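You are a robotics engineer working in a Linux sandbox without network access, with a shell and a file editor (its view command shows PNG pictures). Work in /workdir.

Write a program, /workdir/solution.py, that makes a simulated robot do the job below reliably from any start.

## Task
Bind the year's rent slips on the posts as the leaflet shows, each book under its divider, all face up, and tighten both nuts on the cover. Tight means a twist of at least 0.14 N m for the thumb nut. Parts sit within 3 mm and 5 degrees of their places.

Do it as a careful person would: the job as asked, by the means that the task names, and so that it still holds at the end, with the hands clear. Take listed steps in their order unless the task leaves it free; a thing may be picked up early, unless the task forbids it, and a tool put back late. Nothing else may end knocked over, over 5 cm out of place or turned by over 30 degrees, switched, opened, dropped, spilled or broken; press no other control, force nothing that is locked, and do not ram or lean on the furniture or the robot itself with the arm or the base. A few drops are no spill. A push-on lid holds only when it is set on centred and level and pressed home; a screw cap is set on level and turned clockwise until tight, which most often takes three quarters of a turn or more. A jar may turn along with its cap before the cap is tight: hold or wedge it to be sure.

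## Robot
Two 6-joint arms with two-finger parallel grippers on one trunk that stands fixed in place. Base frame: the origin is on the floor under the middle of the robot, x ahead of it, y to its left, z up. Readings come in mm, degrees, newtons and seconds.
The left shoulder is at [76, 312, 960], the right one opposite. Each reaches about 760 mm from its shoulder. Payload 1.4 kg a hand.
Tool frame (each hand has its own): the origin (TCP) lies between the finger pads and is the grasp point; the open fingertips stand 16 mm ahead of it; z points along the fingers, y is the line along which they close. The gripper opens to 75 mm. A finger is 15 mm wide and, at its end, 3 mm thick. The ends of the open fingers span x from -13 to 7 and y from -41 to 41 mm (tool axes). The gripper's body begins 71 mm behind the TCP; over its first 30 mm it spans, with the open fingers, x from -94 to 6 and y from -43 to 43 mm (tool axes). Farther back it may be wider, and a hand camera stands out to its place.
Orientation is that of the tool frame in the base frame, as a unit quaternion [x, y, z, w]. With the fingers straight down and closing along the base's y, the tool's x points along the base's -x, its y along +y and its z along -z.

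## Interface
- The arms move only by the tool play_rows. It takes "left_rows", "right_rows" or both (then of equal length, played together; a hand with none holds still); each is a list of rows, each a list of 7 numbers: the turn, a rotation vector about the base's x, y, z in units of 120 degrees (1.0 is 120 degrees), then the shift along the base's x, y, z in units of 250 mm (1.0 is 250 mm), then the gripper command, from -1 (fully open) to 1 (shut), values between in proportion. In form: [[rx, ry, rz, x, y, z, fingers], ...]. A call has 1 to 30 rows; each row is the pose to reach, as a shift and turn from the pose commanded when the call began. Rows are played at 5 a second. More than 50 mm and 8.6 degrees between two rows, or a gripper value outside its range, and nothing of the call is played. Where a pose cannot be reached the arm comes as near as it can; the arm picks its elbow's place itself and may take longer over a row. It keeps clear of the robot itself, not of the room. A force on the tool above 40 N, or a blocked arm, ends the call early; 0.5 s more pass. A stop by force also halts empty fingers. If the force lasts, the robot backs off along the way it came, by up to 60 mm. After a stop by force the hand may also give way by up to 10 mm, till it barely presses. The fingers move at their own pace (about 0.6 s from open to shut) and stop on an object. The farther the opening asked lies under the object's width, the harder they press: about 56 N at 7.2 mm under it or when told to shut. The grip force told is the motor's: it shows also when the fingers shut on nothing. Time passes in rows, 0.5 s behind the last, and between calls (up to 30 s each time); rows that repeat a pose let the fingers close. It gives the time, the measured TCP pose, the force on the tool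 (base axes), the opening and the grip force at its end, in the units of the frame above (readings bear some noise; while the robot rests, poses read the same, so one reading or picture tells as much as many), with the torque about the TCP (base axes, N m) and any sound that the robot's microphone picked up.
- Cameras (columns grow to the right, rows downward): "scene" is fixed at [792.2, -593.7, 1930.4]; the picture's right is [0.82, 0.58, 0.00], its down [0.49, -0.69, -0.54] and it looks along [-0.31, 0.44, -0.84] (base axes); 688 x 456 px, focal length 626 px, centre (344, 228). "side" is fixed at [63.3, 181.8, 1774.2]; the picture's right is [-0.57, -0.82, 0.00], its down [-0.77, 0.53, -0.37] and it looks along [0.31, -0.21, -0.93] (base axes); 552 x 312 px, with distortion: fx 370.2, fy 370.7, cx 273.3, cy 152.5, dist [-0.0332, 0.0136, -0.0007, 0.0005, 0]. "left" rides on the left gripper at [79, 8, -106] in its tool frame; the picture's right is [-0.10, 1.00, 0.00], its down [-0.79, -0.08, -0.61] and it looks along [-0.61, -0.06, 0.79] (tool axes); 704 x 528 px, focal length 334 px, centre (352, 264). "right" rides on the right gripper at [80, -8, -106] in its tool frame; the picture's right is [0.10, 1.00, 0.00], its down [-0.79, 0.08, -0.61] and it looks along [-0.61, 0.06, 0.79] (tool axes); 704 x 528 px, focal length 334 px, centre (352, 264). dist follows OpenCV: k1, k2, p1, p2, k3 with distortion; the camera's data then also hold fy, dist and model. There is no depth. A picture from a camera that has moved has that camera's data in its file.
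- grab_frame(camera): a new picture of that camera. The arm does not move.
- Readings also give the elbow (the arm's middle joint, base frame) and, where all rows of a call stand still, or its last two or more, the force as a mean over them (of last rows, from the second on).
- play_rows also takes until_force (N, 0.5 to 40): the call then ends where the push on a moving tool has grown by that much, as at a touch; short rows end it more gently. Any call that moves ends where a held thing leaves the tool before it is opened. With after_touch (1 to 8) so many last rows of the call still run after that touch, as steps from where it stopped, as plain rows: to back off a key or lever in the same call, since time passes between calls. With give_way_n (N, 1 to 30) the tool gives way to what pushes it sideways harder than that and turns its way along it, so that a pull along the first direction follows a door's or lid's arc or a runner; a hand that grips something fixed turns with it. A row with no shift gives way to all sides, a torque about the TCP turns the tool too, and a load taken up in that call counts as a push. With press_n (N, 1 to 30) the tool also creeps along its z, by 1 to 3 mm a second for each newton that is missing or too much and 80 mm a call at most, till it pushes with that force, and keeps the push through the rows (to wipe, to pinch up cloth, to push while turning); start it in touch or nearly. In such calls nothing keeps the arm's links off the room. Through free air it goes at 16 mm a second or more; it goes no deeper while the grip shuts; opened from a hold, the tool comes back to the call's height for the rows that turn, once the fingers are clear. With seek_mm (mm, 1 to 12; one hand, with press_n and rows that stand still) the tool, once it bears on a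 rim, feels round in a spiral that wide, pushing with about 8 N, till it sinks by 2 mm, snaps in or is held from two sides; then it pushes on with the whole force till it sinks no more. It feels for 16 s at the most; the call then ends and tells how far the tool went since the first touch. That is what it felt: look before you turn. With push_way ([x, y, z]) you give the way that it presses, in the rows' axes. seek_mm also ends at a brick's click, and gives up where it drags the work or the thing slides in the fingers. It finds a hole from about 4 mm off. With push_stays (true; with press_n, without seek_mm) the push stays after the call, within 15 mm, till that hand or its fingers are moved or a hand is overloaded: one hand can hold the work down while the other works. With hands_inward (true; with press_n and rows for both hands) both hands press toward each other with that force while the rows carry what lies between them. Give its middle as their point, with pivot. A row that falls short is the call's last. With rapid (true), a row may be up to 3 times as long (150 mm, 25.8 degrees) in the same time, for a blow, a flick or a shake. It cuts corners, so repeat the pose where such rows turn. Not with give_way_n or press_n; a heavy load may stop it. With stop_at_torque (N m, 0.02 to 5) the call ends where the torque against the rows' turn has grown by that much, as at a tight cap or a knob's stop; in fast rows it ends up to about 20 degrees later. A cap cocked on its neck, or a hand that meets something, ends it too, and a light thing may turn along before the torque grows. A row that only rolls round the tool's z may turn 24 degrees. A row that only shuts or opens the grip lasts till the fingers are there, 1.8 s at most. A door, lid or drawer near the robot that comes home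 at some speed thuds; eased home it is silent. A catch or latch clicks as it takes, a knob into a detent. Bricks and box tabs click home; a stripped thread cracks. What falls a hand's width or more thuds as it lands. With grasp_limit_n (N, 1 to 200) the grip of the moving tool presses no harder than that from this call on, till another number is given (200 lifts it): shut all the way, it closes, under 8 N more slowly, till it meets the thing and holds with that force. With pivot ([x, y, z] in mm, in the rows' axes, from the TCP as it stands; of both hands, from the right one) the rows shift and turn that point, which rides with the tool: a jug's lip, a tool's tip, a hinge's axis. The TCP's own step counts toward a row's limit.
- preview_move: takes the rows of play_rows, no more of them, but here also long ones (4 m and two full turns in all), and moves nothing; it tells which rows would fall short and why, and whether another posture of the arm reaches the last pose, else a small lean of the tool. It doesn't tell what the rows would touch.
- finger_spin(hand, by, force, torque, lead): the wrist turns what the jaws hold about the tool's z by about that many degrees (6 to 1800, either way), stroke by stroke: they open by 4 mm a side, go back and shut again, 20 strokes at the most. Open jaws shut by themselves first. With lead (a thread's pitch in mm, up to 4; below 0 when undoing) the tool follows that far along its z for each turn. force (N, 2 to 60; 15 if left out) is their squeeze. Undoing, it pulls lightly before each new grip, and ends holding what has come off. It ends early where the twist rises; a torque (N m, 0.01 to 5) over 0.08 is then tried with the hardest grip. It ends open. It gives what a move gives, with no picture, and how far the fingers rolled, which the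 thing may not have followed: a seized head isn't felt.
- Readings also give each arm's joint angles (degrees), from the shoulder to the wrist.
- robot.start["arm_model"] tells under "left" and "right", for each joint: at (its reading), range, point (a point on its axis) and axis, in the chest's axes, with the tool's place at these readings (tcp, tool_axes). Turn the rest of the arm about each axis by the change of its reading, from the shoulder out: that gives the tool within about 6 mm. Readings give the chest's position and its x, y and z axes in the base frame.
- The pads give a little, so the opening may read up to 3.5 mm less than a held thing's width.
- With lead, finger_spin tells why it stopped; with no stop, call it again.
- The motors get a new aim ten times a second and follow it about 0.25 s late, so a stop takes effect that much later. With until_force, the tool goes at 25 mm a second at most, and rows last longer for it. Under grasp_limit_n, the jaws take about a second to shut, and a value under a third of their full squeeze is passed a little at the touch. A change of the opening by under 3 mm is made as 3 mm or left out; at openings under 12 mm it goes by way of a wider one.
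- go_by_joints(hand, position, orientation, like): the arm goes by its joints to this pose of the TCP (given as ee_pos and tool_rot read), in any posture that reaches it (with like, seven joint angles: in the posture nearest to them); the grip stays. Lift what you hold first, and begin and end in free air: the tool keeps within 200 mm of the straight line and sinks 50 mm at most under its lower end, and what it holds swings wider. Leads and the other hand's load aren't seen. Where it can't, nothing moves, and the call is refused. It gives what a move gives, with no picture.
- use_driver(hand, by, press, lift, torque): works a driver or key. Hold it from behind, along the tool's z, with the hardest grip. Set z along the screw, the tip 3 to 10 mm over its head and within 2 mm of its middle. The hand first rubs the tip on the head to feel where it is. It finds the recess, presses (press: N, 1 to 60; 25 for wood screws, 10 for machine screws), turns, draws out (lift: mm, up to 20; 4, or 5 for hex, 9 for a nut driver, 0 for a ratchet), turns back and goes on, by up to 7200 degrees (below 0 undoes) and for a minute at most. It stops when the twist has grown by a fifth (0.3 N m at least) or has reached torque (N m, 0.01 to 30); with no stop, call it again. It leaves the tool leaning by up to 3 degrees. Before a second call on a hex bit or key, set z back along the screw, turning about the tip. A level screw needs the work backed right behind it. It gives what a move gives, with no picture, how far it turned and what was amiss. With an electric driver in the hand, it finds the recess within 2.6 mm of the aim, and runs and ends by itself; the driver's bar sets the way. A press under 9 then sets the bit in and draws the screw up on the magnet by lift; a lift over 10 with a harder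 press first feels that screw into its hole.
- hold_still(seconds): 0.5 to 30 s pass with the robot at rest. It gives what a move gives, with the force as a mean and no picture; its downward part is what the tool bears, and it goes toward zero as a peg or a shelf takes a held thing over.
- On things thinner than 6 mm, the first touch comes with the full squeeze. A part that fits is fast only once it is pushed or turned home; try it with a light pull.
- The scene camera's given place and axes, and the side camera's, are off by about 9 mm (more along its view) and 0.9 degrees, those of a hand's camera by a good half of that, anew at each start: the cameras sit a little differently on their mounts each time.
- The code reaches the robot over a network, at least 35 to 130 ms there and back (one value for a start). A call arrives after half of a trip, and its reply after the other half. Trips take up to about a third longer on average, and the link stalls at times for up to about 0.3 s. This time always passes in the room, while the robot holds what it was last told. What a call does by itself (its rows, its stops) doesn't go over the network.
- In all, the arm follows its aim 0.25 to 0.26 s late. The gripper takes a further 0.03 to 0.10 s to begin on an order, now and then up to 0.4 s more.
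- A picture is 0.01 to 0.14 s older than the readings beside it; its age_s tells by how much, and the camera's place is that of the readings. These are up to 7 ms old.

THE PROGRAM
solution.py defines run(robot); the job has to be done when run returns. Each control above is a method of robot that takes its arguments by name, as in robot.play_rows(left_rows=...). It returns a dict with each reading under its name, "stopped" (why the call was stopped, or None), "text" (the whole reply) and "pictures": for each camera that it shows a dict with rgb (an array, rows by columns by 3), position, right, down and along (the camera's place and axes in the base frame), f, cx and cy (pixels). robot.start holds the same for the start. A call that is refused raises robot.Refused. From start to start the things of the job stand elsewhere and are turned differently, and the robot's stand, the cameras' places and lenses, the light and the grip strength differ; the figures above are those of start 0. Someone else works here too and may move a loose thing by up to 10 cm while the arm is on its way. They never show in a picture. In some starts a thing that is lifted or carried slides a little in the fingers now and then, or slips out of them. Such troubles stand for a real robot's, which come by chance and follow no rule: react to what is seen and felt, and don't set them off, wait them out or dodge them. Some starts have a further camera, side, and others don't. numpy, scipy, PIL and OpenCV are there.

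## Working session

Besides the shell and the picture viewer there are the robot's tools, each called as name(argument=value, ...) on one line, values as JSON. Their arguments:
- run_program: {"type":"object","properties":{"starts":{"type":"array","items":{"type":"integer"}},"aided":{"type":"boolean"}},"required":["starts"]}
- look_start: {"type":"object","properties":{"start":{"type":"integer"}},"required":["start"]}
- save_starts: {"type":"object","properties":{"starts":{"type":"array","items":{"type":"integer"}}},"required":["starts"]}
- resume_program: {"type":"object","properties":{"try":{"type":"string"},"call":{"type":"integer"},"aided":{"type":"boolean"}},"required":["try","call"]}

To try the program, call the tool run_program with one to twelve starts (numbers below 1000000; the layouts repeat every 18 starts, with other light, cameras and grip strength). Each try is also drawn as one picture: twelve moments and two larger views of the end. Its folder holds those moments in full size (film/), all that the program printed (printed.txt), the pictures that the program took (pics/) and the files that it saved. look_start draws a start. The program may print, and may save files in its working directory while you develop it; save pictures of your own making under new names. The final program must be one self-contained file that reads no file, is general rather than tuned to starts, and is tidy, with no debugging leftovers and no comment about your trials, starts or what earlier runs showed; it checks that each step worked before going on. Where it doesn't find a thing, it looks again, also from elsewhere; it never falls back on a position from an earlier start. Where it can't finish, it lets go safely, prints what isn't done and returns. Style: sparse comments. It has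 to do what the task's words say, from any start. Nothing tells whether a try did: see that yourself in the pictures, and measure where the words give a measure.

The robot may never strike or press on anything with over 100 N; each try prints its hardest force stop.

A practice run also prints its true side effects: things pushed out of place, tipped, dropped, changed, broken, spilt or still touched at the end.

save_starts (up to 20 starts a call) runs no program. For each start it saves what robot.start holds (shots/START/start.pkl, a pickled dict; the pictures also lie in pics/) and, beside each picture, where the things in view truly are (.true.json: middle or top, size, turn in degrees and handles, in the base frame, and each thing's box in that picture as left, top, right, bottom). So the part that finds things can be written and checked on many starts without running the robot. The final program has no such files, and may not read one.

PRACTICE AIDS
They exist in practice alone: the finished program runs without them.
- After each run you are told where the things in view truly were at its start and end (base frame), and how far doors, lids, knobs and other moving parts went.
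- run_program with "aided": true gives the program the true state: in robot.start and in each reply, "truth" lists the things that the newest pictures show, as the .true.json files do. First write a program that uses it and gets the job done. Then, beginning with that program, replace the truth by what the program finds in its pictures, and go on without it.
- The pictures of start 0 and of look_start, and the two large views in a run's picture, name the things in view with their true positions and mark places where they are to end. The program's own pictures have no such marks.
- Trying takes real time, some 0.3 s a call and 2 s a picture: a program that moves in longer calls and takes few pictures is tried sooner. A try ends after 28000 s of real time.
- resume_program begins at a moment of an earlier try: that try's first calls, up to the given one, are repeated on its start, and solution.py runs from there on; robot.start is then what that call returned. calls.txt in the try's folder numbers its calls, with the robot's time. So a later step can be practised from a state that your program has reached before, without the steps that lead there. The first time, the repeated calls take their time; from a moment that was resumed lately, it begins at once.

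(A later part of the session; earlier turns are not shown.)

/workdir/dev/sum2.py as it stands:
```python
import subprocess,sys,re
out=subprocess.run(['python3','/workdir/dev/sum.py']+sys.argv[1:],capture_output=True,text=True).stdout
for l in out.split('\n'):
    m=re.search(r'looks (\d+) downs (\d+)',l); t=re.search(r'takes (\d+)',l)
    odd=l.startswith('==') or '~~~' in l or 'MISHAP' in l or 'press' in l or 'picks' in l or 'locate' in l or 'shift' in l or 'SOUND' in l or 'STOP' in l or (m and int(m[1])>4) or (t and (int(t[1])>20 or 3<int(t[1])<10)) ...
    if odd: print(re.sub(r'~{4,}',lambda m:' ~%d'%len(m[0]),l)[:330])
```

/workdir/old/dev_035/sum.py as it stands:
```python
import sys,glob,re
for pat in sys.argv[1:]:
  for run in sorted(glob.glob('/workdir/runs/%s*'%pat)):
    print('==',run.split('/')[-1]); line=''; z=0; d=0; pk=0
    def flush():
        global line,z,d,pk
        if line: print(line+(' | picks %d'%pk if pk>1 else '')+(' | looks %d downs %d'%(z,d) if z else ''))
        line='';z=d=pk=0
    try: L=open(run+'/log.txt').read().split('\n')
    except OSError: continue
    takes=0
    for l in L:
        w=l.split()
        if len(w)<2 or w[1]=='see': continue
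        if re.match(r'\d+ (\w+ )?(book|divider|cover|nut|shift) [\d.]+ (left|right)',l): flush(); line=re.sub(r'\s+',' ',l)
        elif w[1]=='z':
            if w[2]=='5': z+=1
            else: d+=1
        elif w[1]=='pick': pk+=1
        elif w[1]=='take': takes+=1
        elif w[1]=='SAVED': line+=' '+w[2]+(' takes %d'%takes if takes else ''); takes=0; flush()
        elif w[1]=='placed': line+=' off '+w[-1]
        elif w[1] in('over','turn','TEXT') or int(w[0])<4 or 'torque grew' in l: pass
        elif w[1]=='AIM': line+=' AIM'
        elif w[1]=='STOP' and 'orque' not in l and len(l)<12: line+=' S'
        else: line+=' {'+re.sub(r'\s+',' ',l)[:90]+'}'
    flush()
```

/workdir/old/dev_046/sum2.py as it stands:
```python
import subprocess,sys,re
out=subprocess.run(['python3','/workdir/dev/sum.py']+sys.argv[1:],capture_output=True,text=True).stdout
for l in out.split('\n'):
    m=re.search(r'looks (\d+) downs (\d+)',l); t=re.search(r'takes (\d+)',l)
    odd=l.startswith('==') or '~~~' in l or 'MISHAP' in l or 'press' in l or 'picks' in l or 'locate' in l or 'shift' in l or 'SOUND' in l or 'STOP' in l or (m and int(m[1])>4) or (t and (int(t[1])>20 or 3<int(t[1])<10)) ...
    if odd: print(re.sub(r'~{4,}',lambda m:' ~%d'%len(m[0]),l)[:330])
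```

run_program(starts=[23,50,55,62,71])

```text
start 23: the program ran to its end; ended at 825 s after 496 calls; force stops 0; side effects: none; picture: runs/046_start23/film.png
truly, at the start (base frame, mm): yellow slip book middle [537.0, 175.0, 757.0], turned -88.0 degrees; yellow divider middle [321.0, -300.0, 754.0], turned -91.0 degrees; green slip book middle [321.0, 19.0, 757.0], turned -92.0 degrees; green divider middle [537.0, -300.0, 754.0], turned -88.0 degrees; blue slip book middle [321.0, -139.0, 757.0], turned -89.0 degrees; blue divider middle [429.0, 170.0, 754.0], turned -92.0 degrees; red slip book middle [429.0, -295.0, 757.0], turned -91.0 degrees; red divider middle [321.0, 170.0, 754.0], turned -89.0 degrees; binder cover middle [541.0, 10.0, 755.0], turned -90.0 degrees; thumb nut middle [242.0, -62.0, 736.0], turned -90.0 degrees; thumb nut middle [455.0, -156.0, 751.0], turned -86.0 degrees; post binder middle [437.0, -60.0, 777.0], turned -90.0 degrees; binder work board middle [429.0, -60.0, 741.0], turned -90.0 degrees; rent binder leaflet middle [748.0, -37.0, 863.0], turned -77.0 degrees
truly, at the end (base frame, mm): yellow slip book middle [437.0, -61.0, 755.0], turned -91.0 degrees; yellow divider middle [437.0, -66.0, 760.0], turned -91.0 degrees; green slip book middle [437.0, -61.0, 766.0], turned -91.0 degrees; green divider middle [437.0, -66.0, 771.0], turned -90.0 degrees; blue slip book middle [437.0, -60.0, 777.0], turned -91.0 degrees; blue divider middle [437.0, -65.0, 782.0], turned -91.0 degrees; red slip book middle [437.0, -60.0, 788.0], turned -90.0 degrees; red divider middle [437.0, -65.0, 793.0], turned -90.0 degrees; binder cover middle [437.0, -60.0, 797.0], turned -90.0 degrees; thumb nut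 middle [453.0, -20.0, 806.0], turned -94.0 degrees; thumb nut middle [453.0, -100.0, 806.0], turned 179.0 degrees

start 50: the program ran to its end; ended at 883 s after 558 calls; force stops 0; side effects: none; picture: runs/046_start50/film.png
truly, at the start (base frame, mm): yellow slip book middle [587.0, 275.0, 757.0], turned -88.0 degrees; yellow divider middle [371.0, -200.0, 754.0], turned -91.0 degrees; green slip book middle [371.0, 119.0, 757.0], turned -92.0 degrees; green divider middle [587.0, -200.0, 754.0], turned -88.0 degrees; blue slip book middle [371.0, -39.0, 757.0], turned -89.0 degrees; blue divider middle [479.0, 270.0, 754.0], turned -92.0 degrees; red slip book middle [479.0, -195.0, 757.0], turned -91.0 degrees; red divider middle [371.0, 270.0, 754.0], turned -89.0 degrees; binder cover middle [591.0, 110.0, 755.0], turned -90.0 degrees; thumb nut middle [628.0, 8.0, 751.0], turned -46.0 degrees; thumb nut middle [547.0, -63.0, 751.0], turned -107.0 degrees; post binder middle [487.0, 40.0, 777.0], turned -90.0 degrees; binder work board middle [479.0, 40.0, 741.0], turned -90.0 degrees
truly, at the end (base frame, mm): yellow slip book middle [487.0, 41.0, 755.0], turned -90.0 degrees; yellow divider middle [487.0, 35.0, 760.0], turned -90.0 degrees; green slip book middle [487.0, 40.0, 766.0], turned -90.0 degrees; green divider middle [487.0, 35.0, 771.0], turned -90.0 degrees; blue slip book middle [487.0, 40.0, 777.0], turned -90.0 degrees; blue divider middle [488.0, 35.0, 782.0], turned -90.0 degrees; red slip book middle [488.0, 40.0, 788.0], turned -90.0 degrees; red divider middle [488.0, 35.0, 793.0], turned -90.0 degrees; binder cover middle [487.0, 40.0, 797.0], turned -91.0 degrees; thumb nut middle [503.0, 0.0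, 806.0], turned -38.0 degrees; thumb nut middle [503.0, 80.0, 806.0], turned -142.0 degrees

start 55: the program ran to its end; ended at 840 s after 538 calls; force stops 0; side effects: none; picture: runs/046_start55/film.png
truly, at the start (base frame, mm): yellow slip book middle [637.0, 275.0, 757.0], turned -88.0 degrees; yellow divider middle [421.0, -200.0, 754.0], turned -91.0 degrees; green slip book middle [421.0, 119.0, 757.0], turned -92.0 degrees; green divider middle [637.0, -200.0, 754.0], turned -88.0 degrees; blue slip book middle [421.0, -39.0, 757.0], turned -89.0 degrees; blue divider middle [529.0, 270.0, 754.0], turned -92.0 degrees; red slip book middle [529.0, -195.0, 757.0], turned -91.0 degrees; red divider middle [421.0, 270.0, 754.0], turned -89.0 degrees; binder cover middle [641.0, 110.0, 755.0], turned -90.0 degrees; thumb nut middle [593.0, -102.0, 751.0], turned -32.0 degrees; thumb nut middle [508.0, -100.0, 751.0], turned -92.0 degrees; post binder middle [537.0, 40.0, 777.0], turned -90.0 degrees; binder work board middle [529.0, 40.0, 741.0], turned -90.0 degrees
truly, at the end (base frame, mm): yellow slip book middle [537.0, 39.0, 755.0], turned -90.0 degrees; yellow divider middle [537.0, 35.0, 760.0], turned -90.0 degrees; green slip book middle [537.0, 39.0, 766.0], turned -90.0 degrees; green divider middle [537.0, 34.0, 771.0], turned -90.0 degrees; blue slip book middle [537.0, 39.0, 777.0], turned -90.0 degrees; blue divider middle [537.0, 34.0, 782.0], turned -90.0 degrees; red slip book middle [537.0, 40.0, 788.0], turned -90.0 degrees; red divider middle [536.0, 35.0, 793.0], turned -90.0 degrees; binder cover middle [537.0, 39.0, 797.0], turned -90.0 degrees; thumb nut middle [553.0, -1.0, 807.0], turned -40.0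 degrees; thumb nut middle [508.0, -100.0, 751.0], turned -92.0 degrees
Trying again: a nut came off its post.
Stopped: the nut was not found. Not done: tightening the right nut, tightening the left nut.

start 62: the program ran to its end; ended at 893 s after 585 calls; force stops 0; side effects: none; picture: runs/046_start62/film.png
truly, at the start (base frame, mm): yellow slip book middle [587.0, 175.0, 757.0], turned -88.0 degrees; yellow divider middle [371.0, -300.0, 754.0], turned -91.0 degrees; green slip book middle [371.0, 19.0, 757.0], turned -92.0 degrees; green divider middle [587.0, -300.0, 754.0], turned -88.0 degrees; blue slip book middle [371.0, -139.0, 757.0], turned -89.0 degrees; blue divider middle [479.0, 170.0, 754.0], turned -92.0 degrees; red slip book middle [479.0, -295.0, 757.0], turned -91.0 degrees; red divider middle [371.0, 170.0, 754.0], turned -89.0 degrees; binder cover middle [591.0, 10.0, 755.0], turned -90.0 degrees; thumb nut middle [309.0, 20.0, 739.0], turned -29.0 degrees; thumb nut middle [435.0, -193.0, 751.0], turned -53.0 degrees; post binder middle [487.0, -60.0, 777.0], turned -90.0 degrees; binder work board middle [479.0, -60.0, 741.0], turned -90.0 degrees
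truly, at the end (base frame, mm): yellow slip book middle [486.0, -60.0, 755.0], turned -91.0 degrees; yellow divider middle [486.0, -66.0, 760.0], turned -90.0 degrees; green slip book middle [487.0, -61.0, 766.0], turned -90.0 degrees; green divider middle [486.0, -65.0, 771.0], turned -91.0 degrees; blue slip book middle [487.0, -61.0, 777.0], turned -91.0 degrees; blue divider middle [486.0, -65.0, 782.0], turned -90.0 degrees; red slip book middle [486.0, -61.0, 788.0], turned -90.0 degrees; red divider middle [486.0, -65.0, 793.0], turned -90.0 degrees; binder cover middle [486.0, -61.0, 797.0], turned -90.0 degrees; thumb nut middle [503.0, -21.0, 806.0], turned -46.0 degrees; thumb nut middle [502.0, -101.0, 806.0], turned -67.0 degrees

start 71: the program ran to its end; ended at 1047 s after 633 calls; force stops 3, the hardest at 42 N; side effects: none; picture: runs/046_start71/film.png
truly, at the start (base frame, mm): yellow slip book middle [537.0, 275.0, 757.0], turned -88.0 degrees; yellow divider middle [321.0, -200.0, 754.0], turned -91.0 degrees; green slip book middle [321.0, 119.0, 757.0], turned -92.0 degrees; green divider middle [537.0, -200.0, 754.0], turned -88.0 degrees; blue slip book middle [321.0, -39.0, 757.0], turned -89.0 degrees; blue divider middle [429.0, 270.0, 754.0], turned -92.0 degrees; red slip book middle [429.0, -195.0, 757.0], turned -91.0 degrees; red divider middle [321.0, 270.0, 754.0], turned -89.0 degrees; binder cover middle [541.0, 110.0, 755.0], turned -90.0 degrees; thumb nut middle [259.0, -97.0, 740.0], turned -154.0 degrees; thumb nut middle [541.0, -97.0, 751.0], turned -56.0 degrees; post binder middle [437.0, 40.0, 777.0], turned -90.0 degrees; binder work board middle [429.0, 40.0, 741.0], turned -90.0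 degrees; rent binder leaflet middle [739.0, 123.0, 863.0], turned -84.0 degrees
truly, at the end (base frame, mm): yellow slip book middle [478.0, 9.0, 758.0], turned -88.0 degrees; yellow divider middle [477.0, 4.0, 763.0], turned -88.0 degrees; green slip book middle [478.0, 8.0, 769.0], turned -88.0 degrees; green divider middle [477.0, 3.0, 774.0], turned -88.0 degrees; blue slip book middle [476.0, 9.0, 780.0], turned -88.0 degrees; blue divider middle [476.0, 3.0, 785.0], turned -88.0 degrees; red slip book middle [475.0, 9.0, 791.0], turned -87.0 degrees; red divider middle [475.0, 4.0, 796.0], turned -87.0 degrees; binder cover middle [474.0, 9.0, 800.0], turned -88.0 degrees; thumb nut middle [530.0, -92.0, 755.0], turned -6.0 degrees; thumb nut middle [492.0, -31.0, 810.0], turned -78.0 degrees
Trying again: the nut did not go on.
Stopped: a step kept failing. Not done: tightening the left nut.
```

```bash
cd /workdir && python3 dev/sum2.py 046
```

```text
== 046_start23
10 yellow book 27.97 left [-0. 5.6 4.7][116.4 116.4 -20.5] None ~6 high [ 0.8  1. ] t=66 | looks 2 downs 6
342 shift 182.67 right [248.4 -71.1 748. ][ 115.2 -115.2 22.4] [ 383. -230.4 745. ] 108.00 {362 inspect nut 66.057144 [ -84.5 -155. -1.6][ 5.8 -13.2 6.8] 14.40} | picks 2
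== 046_start50
95 green divider 68.68 right [-0.8 -5.6 9.7][-115.7 114.6 17.3] [ 380.2 137.8 756. ] | picks 2
162 blue divider 16.34 left [ 0. 1.1 6.4][ 124.7 -124.7 5.4] None ~10 high [ 0.1  0.5] t=283 | looks 3 downs 6
221 red book 18.86 left [ 0. 1.1 2.9][ 124.7 -124.7 5.4] None ~13 high [ 0.4  0.2] t=372 | looks 3 downs 5
427 nut 40.62 left [-3.9 3.9 6.6][ 57.4 140.2 -15.4] AIM {450 wrench left -15 83.82 -132.18} t=833 takes 13 | picks 2 | looks 2 downs 1
 {519 wrench left -20 34.02 -103.98} t=855 takes 4
== 046_start55
26 yellow book 72.41 left [-0. 22.1 10.6][110.4 110.4 -29.6] None AIM ~4 high [ 1.   1.1] t=84 | looks 2 downs 3
58 yellow divider 84.37 left [-0. 23.3 7.9][107.3 107.3 -33.8] None~~~ high [ 0.3  0.3] t=120 | looks 2 downs 4
129 green divider 33.93 left [ 0. 5.2 7.4][ 116.4 -116.4 20.5] None AIM ~4 high [ 1.5  0.5] t=236 | looks 5 downs 5
169 blue book 70.22 left [-0. 22.1 4.6][110.4 110.4 -29.6] None ~25 high [ 0.3  0.4] t=320 | looks 4 downs 6
360 nut 46.05 right [-5.7 -0.6 6.4][ -7.8 144.8 2.4] {379 wrench right -35 79.08 -16.92} {483 MISHAP a nut came off its post} {485 locate nut 0.61 [ 642. 202. 757.]} {492 locate nut 0.33 [ 618. -251. 757.]} {493 locate nut 0.67 [ 636. 307. 757.]} AIM {498 locate nut 0.36 [ 399. -245. 757.]} {507 locate nut 0.39 [ 600. 22. 757.]}
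== 046_start62
62 green book 27.36 right [-0. -5.6 4.7][-116.4 116.4 20.5] None high [ 0.8  0.6] t=134 | looks 7 downs 2
224 red divider 45.03 right [ -0. -20.9 8.2][-113.4 113.4 25.1] None AIM high [-0.3  0.3] t=344 | picks 2 | looks 4 downs 2
292 nut 16.89 right [ 3. 3.7 6.7][152.5 73.3 -26.9] {317 wrench right -15 125.55 -72.45} t=587 takes 16 | looks 5 downs 1
394 shift 33.19 right [ 301.3 12.3 750.5][ -1.2 170. 0.1] [ 374.9 -146.3 745. ] 24.56 AIM {413 inspect nut 70.0 [-114.9 -79.8 5.1][-0.4 -0.5 -1.6] 0.63}
413 nut 22.96 right [ 1.5 4.9 6.7][130.7 96.8 -29. ] AIM {433 wrench right -25 97.66 -28.34} t=834 takes 22 | picks 2 | looks 1 downs 1
== 046_start71
38 yellow divider 24.64 left [-0. 19.6 8.2][116.4 116.4 -20.5] None~ high [ 0.7  0.8] t=98 | looks 5 downs 3
117 blue book 18.09 left [-0. 4.3 4.6][119.3 119.3 -15.7] None ~8 high [ 0.2  0.5] t=208 | looks 2 downs 4
348 shift 71.40 left [272.1 -91.3 751.1][176.6 9.3 -28. ] [ 396.5 199.6 745. ] 18.56 AIM {371 inspect nut 70.0 [-59.5 156.7 6.3][ 0.9 -1.7 -0.5] 1.89} | picks 2
371 nut 10.67 left [ 2.4 -3.6 6.6][-151.2 81.5 19.9] ~20 {437 STOP stopped in row 2 (left hand): the force on the tool passed i} {441 STOP stopped in row 2 (left hand): the arm was blocked; the comma} {445 STOP stopped in row 2 (left hand): the arm was blocked (forearm o} {447 STOP stopped in row 3 (left hand): the arm was block
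471 shift 20.92 right [544.5 -97.7 763. ][-122.6 -99.4 -32.9] [ 389.8 -114.3 745. ] 10.00 {474 locate nut 0.74 [546. -95. 757.]} {476 inspect nut 41.40 [ 94. -139.2 -0.4][ 88.2 -15.3 7.3] 89.43}
476 shift 27.12 right [544.8 -95. 762. ][-131.1 -117.2 -6.9] [ 389.8 -114.3 745. ] 34.00 {479 locate nut 0.85 [546. -95. 757.]} {485 locate nut 0.91 [507. -62. 757.]} AIM {488 inspect nut 0 None None} {492 locate nut 0.59 [ 318. -233. 757.]} {499 locate nut 0.85 [558. -47. 757.]} {502 inspect nut 32.00 [ 94.3 -137.8 4. ][91.8 -5
502 shift 37.20 right [547. -96.9 763. ][-104.1 -124.1 -20.2] [ 389.8 -114.3 745. ] 23.27 {505 locate nut 0.71 [546. -95. 757.]} {511 locate nut 0.91 [507. -62. 757.]} {513 inspect nut 0 None None} {517 locate nut 0.59 [ 321. -233. 757.]} {524 locate nut 0.85 [558. -47. 757.]} {527 inspect nut 27.38 [ 96. -137.1 0.6][ 84.6 -31.7
529 shift 40.70 right [545.8 -99. 763.3][-114.9 128.3 10.1] [337.4 -35.2 745. ] 50.00 {532 locate nut 0.89 [546. -92. 757.]} {534 inspect nut 67.0 [ 93.8 -139.4 3. ][ 81.9 -43. 33.8] 90.70}
534 shift 48.31 right [546. -95.8 762.6][134. 118.1 -2.3] [ 389.8 -114.3 745. ] 42.00 {537 locate nut 0.92 [546. -98. 757.]} AIM {540 inspect nut 49.0 [ 94.8 -140.4 2. ][ 80.3 -43.9 36.6] 89.44}
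540 shift 51.21 right [545.9 -98.2 763. ][-117.2 -104.5 -31.4] [ 389.8 -114.3 745. ] 10.00 {543 locate nut 0.83 [495. -11. 757.]} {547 inspect nut 39.62 [ 97.3 -142. 1.9][89.8 -2.6 -8.1] 89.75}
547 shift 58.06 right [ 546. -101.4 763.7][-90.8 137.1 14.4] [337.4 -35.2 745. ] 44.12 {550 locate nut 0.92 [546. -95. 757.]} {552 inspect nut 68.0 [ 92.1 -137.9 5.1][ 90.1 -13.5 4.8] 91.03}
552 shift 69.62 right [545.6 -99. 763.7][-121.6 105. 28.1] [337.4 -35.2 745. ] 36.79 {555 locate nut 0.91 [546. -95. 757.]} {557 inspect nut 68.0 [ 92.6 -137.9 4.4][ 89.9 -13. 4.2] 90.82}
557 shift 70.64 right [544.8 -97.2 763.3][-114.4 128.8 10. ] [337.4 -35.2 745. ] 50.00 {560 locate nut 0.87 [546. -92. 757.]} {562 inspect nut 68.0 [ 94.4 -138.5 1.9][ 87.8 14.2 -23.6] 88.12}
562 shift 74.01 right [546.5 -99.1 762.7][-110.7 -127.5 -13.6] [ 389.8 -114.3 745. ] 29.75 {565 locate nut 0.80 [498. -26. 757.]} AIM {570 inspect nut 36.08 [ 98.7 -142. -2.7][ 74.9 -53.5 44.6] 88.92}
570 shift 75.04 right [546.3 -98.4 762. ][-133.2 -115. -7. ] [ 389.8 -114.3 745. ] 34.00 {573 locate nut 0.83 [546. -95. 757.]} {579 locate nut 0.91 [507. -62. 757.]} {581 inspect nut 0 None None} {585 locate nut 0.54 [ 321. -233. 757.]} {592 locate nut 0.87 [558. -47. 757.]} {595 inspect nut 24.91 [ 95.5 -137.9 1.1][ 85.4 -31.9
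597 shift 81.16 right [545.8 -99.8 763. ][-118.1 -103.8 -31.6] [ 389.8 -114.3 745. ] 10.00 {600 locate nut 0.71 [546. -95. 757.]} {602 inspect nut 41.42 [ 93.4 -139. 1.8][ 53.8 -27. 15.2] 59.94}
602 shift 86.35 right [543.3 -99.1 763.7][-90.9 128.6 21. ] [337.4 -35.2 745. ] 34.00 {605 locate nut 0.96 [546. -92. 757.]} {607 inspect nut 66.0 [ 93. -136.7 2.4][ 81.8 -44.2 35.2] 90.99}
607 shift 96.32 right [545.1 -93.4 762.6][133.8 118.4 -2.3] [ 389.8 -114.3 745. ] 42.00 {610 locate nut 0.92 [546. -98. 757.]} {612 inspect nut 51.57143 [ 94.3 -139.9 1.6][ 89.1 -12.5 4.9] 89.94}
612 shift 100.78 right [545.3 -97.4 763.3][-115.1 128.2 10.1] [337.4 -35.2 745. ] 50.00 {615 locate nut 0.94 [546. -95. 757.]} {617 inspect nut 68.0 [ 93.4 -140. 4.4][ 91. 9.6 -18.3] 90.96}
617 shift 104.00 right [546.3 -99. 762.7][-110.7 -127.5 -13.6] [ 389.8 -114.3 745. ] 29.75 {620 locate nut 0.82 [498. -23. 757.]} {624 inspect nut 37.97 [ 96.3 -141.7 2.9][ 61.2 -34.9 12.5] 70.29}
624 shift 87.63 right [ 544.6 -100.8 763.7][-70.8 147.3 11.2] [337.4 -35.2 745. ] 44.12 {627 locate nut 0.94 [546. -95. 757.]} {629 inspect nut 67.0 [ 93.3 -137.6 3.1][ 90.9 8.6 -16.4] 90.86}
629 shift 111.21 right [545.1 -98. 763. ][-116.9 -104.8 -31.3] [ 389.8 -114.3 745. ] 10.00
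```

```bash
cd /workdir; ls; ls dev; wc -l dev/{geo,kin,vis,parts,hand,desk,carry,plates,nuts,job,dbg}.py; ls runs | tail -20
```

```text
dev
old
pics
runs
shots
solution.py
start0
build.py
carry.py
cls0.py
dbg.py
desk.py
dm.py
e1.py
e10.py
e11.py
e12.py
e13.py
e14.py
e15.py
e16.py
e17.py
e2.py
e3.py
e4.py
e5.py
e6.py
e7.py
e8.py
e9.py
ed.py
geo.py
hand.py
job.py
kin.py
kit.py
ld.py
mont.py
mounts.pkl
nuts.py
parts.py
plates.py
sum.py
sum2.py
t1.py
t10.py
t11.py
t12.py
t13.py
t14.py
t15.py
t16.py
t17.py
t18.py
t19.py
t2.py
t20.py
t21.py
t22.py
t23.py
t24.py
t25.py
t26.py
t27.py
t28.py
t29.py
t3.py
t30.py
t31.py
t32.py
t33.py
t34.py
t35.py
t36.py
t37.py
t38.py
t39.py
t4.py
t40.py
t41.py
t42.py
t43.py
t44.py
t45.py
t5.py
t6.py
t7.py
t8.py
t9.py
vis.py
vis_old.py
x.py
   86 dev/geo.py
   94 dev/kin.py
  290 dev/vis.py
  174 dev/parts.py
  216 dev/hand.py
  292 dev/desk.py
  190 dev/carry.py
  157 dev/plates.py
  243 dev/nuts.py
   69 dev/job.py
   68 dev/dbg.py
 1879 total
037_start11
038_start10
039_start12
039_start22
039_start31
039_start33
040_start33
041_start12
042_start20
042_start24
042_start25
042_start32
042_start34
042_start49
045_start24
046_start23
046_start50
046_start55
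046_start62
046_start71
```

```bash
cd /workdir; cat dev/nuts.py
```

```text
from plates import *

TIGHT = .36
SLIDES_ON = 4.5


def nut_grasp(pose, yaw, pitch, depth=3.5):
    """The tool's pose with the fingertips past the middle of a nut's disc; slanting ones hold it near their low corner."""
    ahead = np.interp(pitch, (-35, -15, 10, 30), (3.5, 0, 0, -4.5))
    return tips_at(pose(Nut.middle) + rz(yaw) @ [ahead, 0, -depth], facing(yaw, pitch))


def stroke(hand, top, pitch):
    """The first and last yaw of the longest clockwise turn that a hand can make round a nut."""
    best, run = [], []
    for yaw in hand.heading(top.p) + np.arange(120, -121, -6):
        pose = nut_grasp(top, yaw, pitch)
        fits = hand.slack(pose) > 7 and hand.slack(pose.shifted(12 * UP)) > 5
        run = run + [yaw] if fits else []
        best = max(best, run, key=len)
    return (best[0], best[-1]) if best else (0., 0.)


def turner(desk, top):
    """The hand and pitch that turn a nut at this place best."""
    def worth(option):
        first, last = stroke(option[0], top, option[1])
        return min(first - last, 200) - 2.5 * abs(option[1] + 15) + 10 * (option[0] is desk.working)
    return max(((hand, pitch) for hand in desk.hands for pitch in range(-15, -36, -5)), key=worth)


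def resting(nut, point, R):
    """The pose of a nut that is turned by R and touches a level surface, its middle over a point of it."""
    return Pose(point - np.r_[(R @ nut.middle)[:2], (nut.corners @ R[2]).min()], R)


def settled(desk, nut, tilt):
    """Where on its line of sight a nut lies if it is tilted like that."""
    eye, middle = desk.working.camera.p, nut.pose(nut.middle)
    floor = BOARD_Z if (np.abs(desk.board.pose.inv(middle)[:2]) < [160, 330]).all() else TABLE_Z
    R = rz(bearing(nut.pose.R[:, 2])) @ rot([0, tilt, 0])
    height = resting(nut, floor * UP, R)(nut.middle)[2]
    if middle[2] < height + 5 or not desk.blocked(np.array([[*middle[:2], floor + 1]]), nut):
        middle = eye + (middle - eye) * (height - eye[2]) / (middle[2] - eye[2])
    return Pose(middle - R @ nut.middle, R)


def find_nut(desk, nut):
    """Looks at a nut from close by; with nothing to lean on, it lies flat or stands on its rim."""
    desk.locate(nut)
    tilt = nut.pose.tilt
    corners = settled(desk, nut, tilt)(nut.corners)
    around = grid(-14, 14, -14, 14) + [*corners[:, :2].mean(0), corners[:, 2].min() + 3]
    if abs(tilt - 90) > 80 or not desk.blocked(around, nut):
        tilt = 90 * round(tilt / 90)
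    nut.pose, nut.ways = settled(desk, nut, tilt), FLAT if tilt % 180 else nut.level


def nut_spots(desk, nut):
    """Free points on the half of the board that is nearer to the robot."""
    spots = desk.board.pose([(x, y, 0) for x in (-108, -54, 0) for y in (157, -157, 79, -79, 235, -235)])
    return [s for s in spots if not desk.blocked(s + grid(-24, 24, -24, 24) + UP, nut)]


def nut_takes(desk, nut, hand, pitch):
    """The costs, yaws and poses of the tool with which a hand can take a nut at a pitch."""
    axis = nut.pose.R[:, 2]
    depth = np.interp(axis[2], (-1, 0, 1), (3.5, 9.8, 6.5))
    if abs(axis[2]) > .99:
        tries = [(yaw, 0) for yaw in range(-180, 180, 10)]
    else:
        tries = [(bearing(axis) + turn, aside) for turn in (0, 180, -15, 15, 165, 195) for aside in (0, 5.5, -5.5)]
    for yaw, aside in tries:
        pose = nut_grasp(nut.pose, yaw, pitch, depth).shifted(rz(bearing(axis)) @ [aside, 0, 0])
        cost = 1.5 * strain(hand, pose, pose.shifted(25 * UP)) + 40 * abs(axis @ pose.R[:, 1]) + 2 * abs(aside)
        lift = lift_to_clear(desk, nut, pose, depth - 2) if cost < np.inf else None
        if lift is not None:
            pose = pose.shifted(lift * UP)
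            tight = sum(lift_to_clear(desk, nut, pose.shifted([x, y, 0]), 0) is None for x in (-4, 4) for y in (-4, 4))
            unseen = sum(desk.screened(nut, pose(hand.mount.p) + h * UP) for h in (0, 70))
            yield cost + 6 * tight + 25 * lift / depth + 15 * unseen, yaw, pose


def plan_nut(desk, nut, entry):
    """The cost, hand and grasp that take an upright nut to a post, and the nut's pose there."""
    best = np.inf, None, None, None
    for hand in desk.hands:
        for pitch in sorted(range(-40, 11, 5), key=lambda p: abs(p + 12)):
            end, end_yaw = min((7 * strain(hand, pose, pose.shifted(25 * UP)) + abs(turn) / 13, hand.heading(entry.p) + turn)
                               for turn in range(-90, 91, 15) for pose in [nut_grasp(entry, hand.heading(entry.p) + turn, pitch)])
            effort = end + .6 * abs(pitch + 12) + 1.5 * max(-25 - pitch, 0) + 5 * (hand is not desk.working)
            for cost, yaw, pose in nut_takes(desk, nut, hand, pitch) if effort < best[0] else ():
                cost += effort + abs(wrap(yaw - end_yaw)) / 30
                if cost < best[0]:
                    best = cost, hand, nut.pose.inv @ pose, Pose(entry.p, rz(end_yaw - yaw) @ nut.pose.R)
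    return best


def tumble_cost(tilt):
    """A nut that is let go at a tilt falls upright, or comes to stand on its rim, or stays on its head."""
    return .3 * tilt if tilt < 50 else 100 + 3 * abs(tilt - 90) if tilt < 110 else 220 + .5 * (180 - tilt)


def nut_drop(desk, nut, hand, pitch):
    """The cost, the point and the tool's orientation with which a hand best lets a nut go at a pitch."""
    options = []
    for spot in nut_spots(desk, nut):
        for yaw in range(-120, 121, 30) if norm(spot - nut.pose.p) > 30 else ():
            pose = tips_at(spot + 3 * UP, facing(yaw, pitch))
            cost = 3 * strain(hand, pose, pose.shifted(25 * UP)) + abs(yaw) / 10 + norm(spot - desk.binder.pose.p) / 20
            options.append((cost, spot, pose))
    for cost, spot, pose in sorted(options, key=lambda o: o[0]):
        if cost < np.inf and lift_to_clear(desk, nut, pose.shifted(-2 * UP), 0) is not None:
            return cost, spot, pose.R
    return np.inf, None, None


def shift_nut(desk, nut):
    """Moves a nut to a handy place, and on the way tips it as far toward upright as the wrist allows."""
    best, pitches = (np.inf,), range(-50, 31, 8)
    for hand in desk.hands:
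        takes = [(cost + .1 * abs(pitch) + 1.5 * max(-10 - pitch, 0), pose) for pitch in pitches[3:]
                 for cost, _, pose in nut_takes(desk, nut, hand, pitch)]
        for pitch in pitches if takes else ():
            tool = facing(0, pitch)
            cost, pose = min(((cost + tumble_cost(angle(tool @ pose.R.T @ nut.pose.R[:, 2], UP)), pose)
                              for cost, pose in takes), key=lambda t: t[0])
            if cost < best[0]:
                drop, spot, R = nut_drop(desk, nut, hand, pitch)
                best = min(best, (cost + drop + .1 * abs(pitch + 10), hand, pose, spot, R), key=lambda b: b[0])
    if best[0] == np.inf:
        raise Mishap('no grasp on a nut was found')
    _, hand, pose, spot, R = best
    log('shift', best[0], hand.name, pr(pose), spot, angle(R @ pose.R.T @ nut.pose.R[:, 2], UP))
    if pick(desk, hand, nut, nut.pose.inv @ pose):
        put_down(desk, hand, resting(nut, spot, R @ hand.held.R))


def set_nut(desk, nut, hole):
    """One attempt to get a nut on a post, or a step nearer to it."""
    find_nut(desk, nut)
    entry = entry_pose(desk, nut) @ Pose(hole)
    cost, hand, grasp, goal = plan_nut(desk, nut, entry) if nut.pose.tilt < 1 else [np.inf] * 4
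    if cost > 100:
        shift_nut(desk, nut)
        return False
    log('nut', cost, hand.name, pr(grasp))
    if not pick(desk, hand, nut, grasp):
        return False
    way = Descent(desk, hand, goal, np.zeros((1, 3)))
    way.enter(2.5)
    hand.release()
    nut.pose, nut.give, nut.ways = entry.shifted(-SLIDES_ON * UP), 1., np.array([.1, .1, .3, 0, 0, 0])
    hand.glide(hand.pose.shifted(18 * UP), step=8)
    return True


class Wrench:
    """Turns a nut on its post, stroke by stroke."""

    def __init__(self, desk, nut):
        self.desk, self.nut = desk, nut
        self.hand, self.pitch = turner(desk, nut.pose)
        self.first, self.last = stroke(self.hand, nut.pose, self.pitch)
        self.yaw, self.trim = self.first - 24, np.zeros(3)
        log('wrench', self.hand.name, self.pitch, self.first, self.last)
        if self.first - self.last < 40:
            raise Unfinished('a post is out of reach')
        arrived = desk.working is self.hand and norm(self.hand.pose.p - nut.pose.p) < 40
        desk.use(self.hand)
        self.hand.opening = nut.opening
        self.hand.travel(self.pose(self.yaw, 14), nut.pose.p[2] + 18 if arrived else CLEAR + 10)
        desk.observe(self.hand)

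    def pose(self, yaw, height=0.):
        return nut_grasp(self.nut.pose, yaw, self.pitch).shifted(self.trim + height * UP)

    @property
    def gap(self):
        """How far the nut still is from the cover."""
        return self.nut.pose.p[2] - self.nut.thick - self.desk.stack[-1].pose.p[2]

    def take(self):
        """Swings back with open fingers and grips the nut anew."""
        hand, nut = self.hand, self.nut
        for attempt in range(6):
            yaws = np.linspace(self.yaw, self.first - 8, int((self.first - self.yaw) / 20) + 2)
            poses = [self.pose(yaw, 9) for yaw in yaws] + [self.pose(self.first - 1.2 * h, h) for h in (5, 3, 1.5, 0)]
            hand.follow([hand.joints(p) for p in poses], rapid=True)
            before = hand.pose.p
            fit = self.desk.observe(hand, [nut])
            if fit and fit.denies(nut):
                nut.pose = None
                raise Mishap('a nut came off its post')
            goal = nut_grasp(nut.pose, self.first, self.pitch)
            off = hand.pose.p - goal.p
            across = (off * [1, 1, 0]) @ goal.R[:, :2]
            log('take', across, off[2], self.gap, fit and fit.support(nut), self.trim)
            self.trim = np.clip(self.trim - .7 * (before - goal.p), -8, 8)
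            self.yaw = self.first - 24
            if (np.abs(across) < [2.5, 2 + .3 * attempt]).all() and abs(off[2]) < 2.5:
                self.yaw, self.start = self.first, hand.pose.shifted(-across[1] * goal.R[:, 1])
                return
        raise Mishap('the fingers did not get round a nut')

    def turn(self, to, step, **options):
        """Turns on to a yaw; gives the twist that is then felt."""
        yaws = np.linspace(self.yaw, to, int((self.yaw - to) / step) + 2)[1:]
        poses = [self.start.turned([0, 0, yaw - self.first], self.nut.pose.p).shifted((yaw - self.first) / 360 * UP)
                 for yaw in yaws]
        self.hand.follow([self.hand.joints(p) for p in poses], **options)
        self.yaw = self.first + wrap((self.hand.pose @ self.start.inv).yaw + 150) - 150
        log('turn', self.yaw, self.hand.gap, self.hand.reply[self.hand.name + '_torque'], self.hand.reply[self.hand.name + '_wrist_force'])
        return self.hand.reply[self.hand.name + '_torque'][2]

    def run_down(self):
        """One light stroke; tells whether it met resistance."""
        self.take()
        self.hand.grip(0, grasp_limit_n=26)
        self.turn(self.last, 12, rapid=True, stop_at_torque=.15)
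        stopped = self.hand.reply['stopped']
        self.hand.grip(self.nut.opening)
        self.nut.pose = self.nut.pose.shifted(-min((self.first - self.yaw) / 360, max(self.gap, 0)) * UP)
        return bool(stopped)

    def snug(self):
        """Turns in small steps with a hard grip; tells whether the twist showed the nut to be tight."""
        self.take()
        self.hand.grip(0, grasp_limit_n=45)
        twists = [0.]
        while min(twists[-2:]) < TIGHT and self.yaw > max(self.last, self.first - 70) + 6 and self.hand.gap > 15:
            twists.append(self.turn(self.yaw - 6, 3))
        self.hand.grip(self.nut.opening)
        return min(twists[-2:]) >= TIGHT and self.gap < 1.5


def tighten(desk, nut):
    wrench = Wrench(desk, nut)
    for _ in range(int(8 * 360 / (wrench.first - wrench.last)) + 3):
        if wrench.run_down() and wrench.gap < 2 and wrench.snug():
            nut.tight = True
            return wrench.hand.rise(CLEAR + 10)
    raise Mishap('a nut did not come tight')
```

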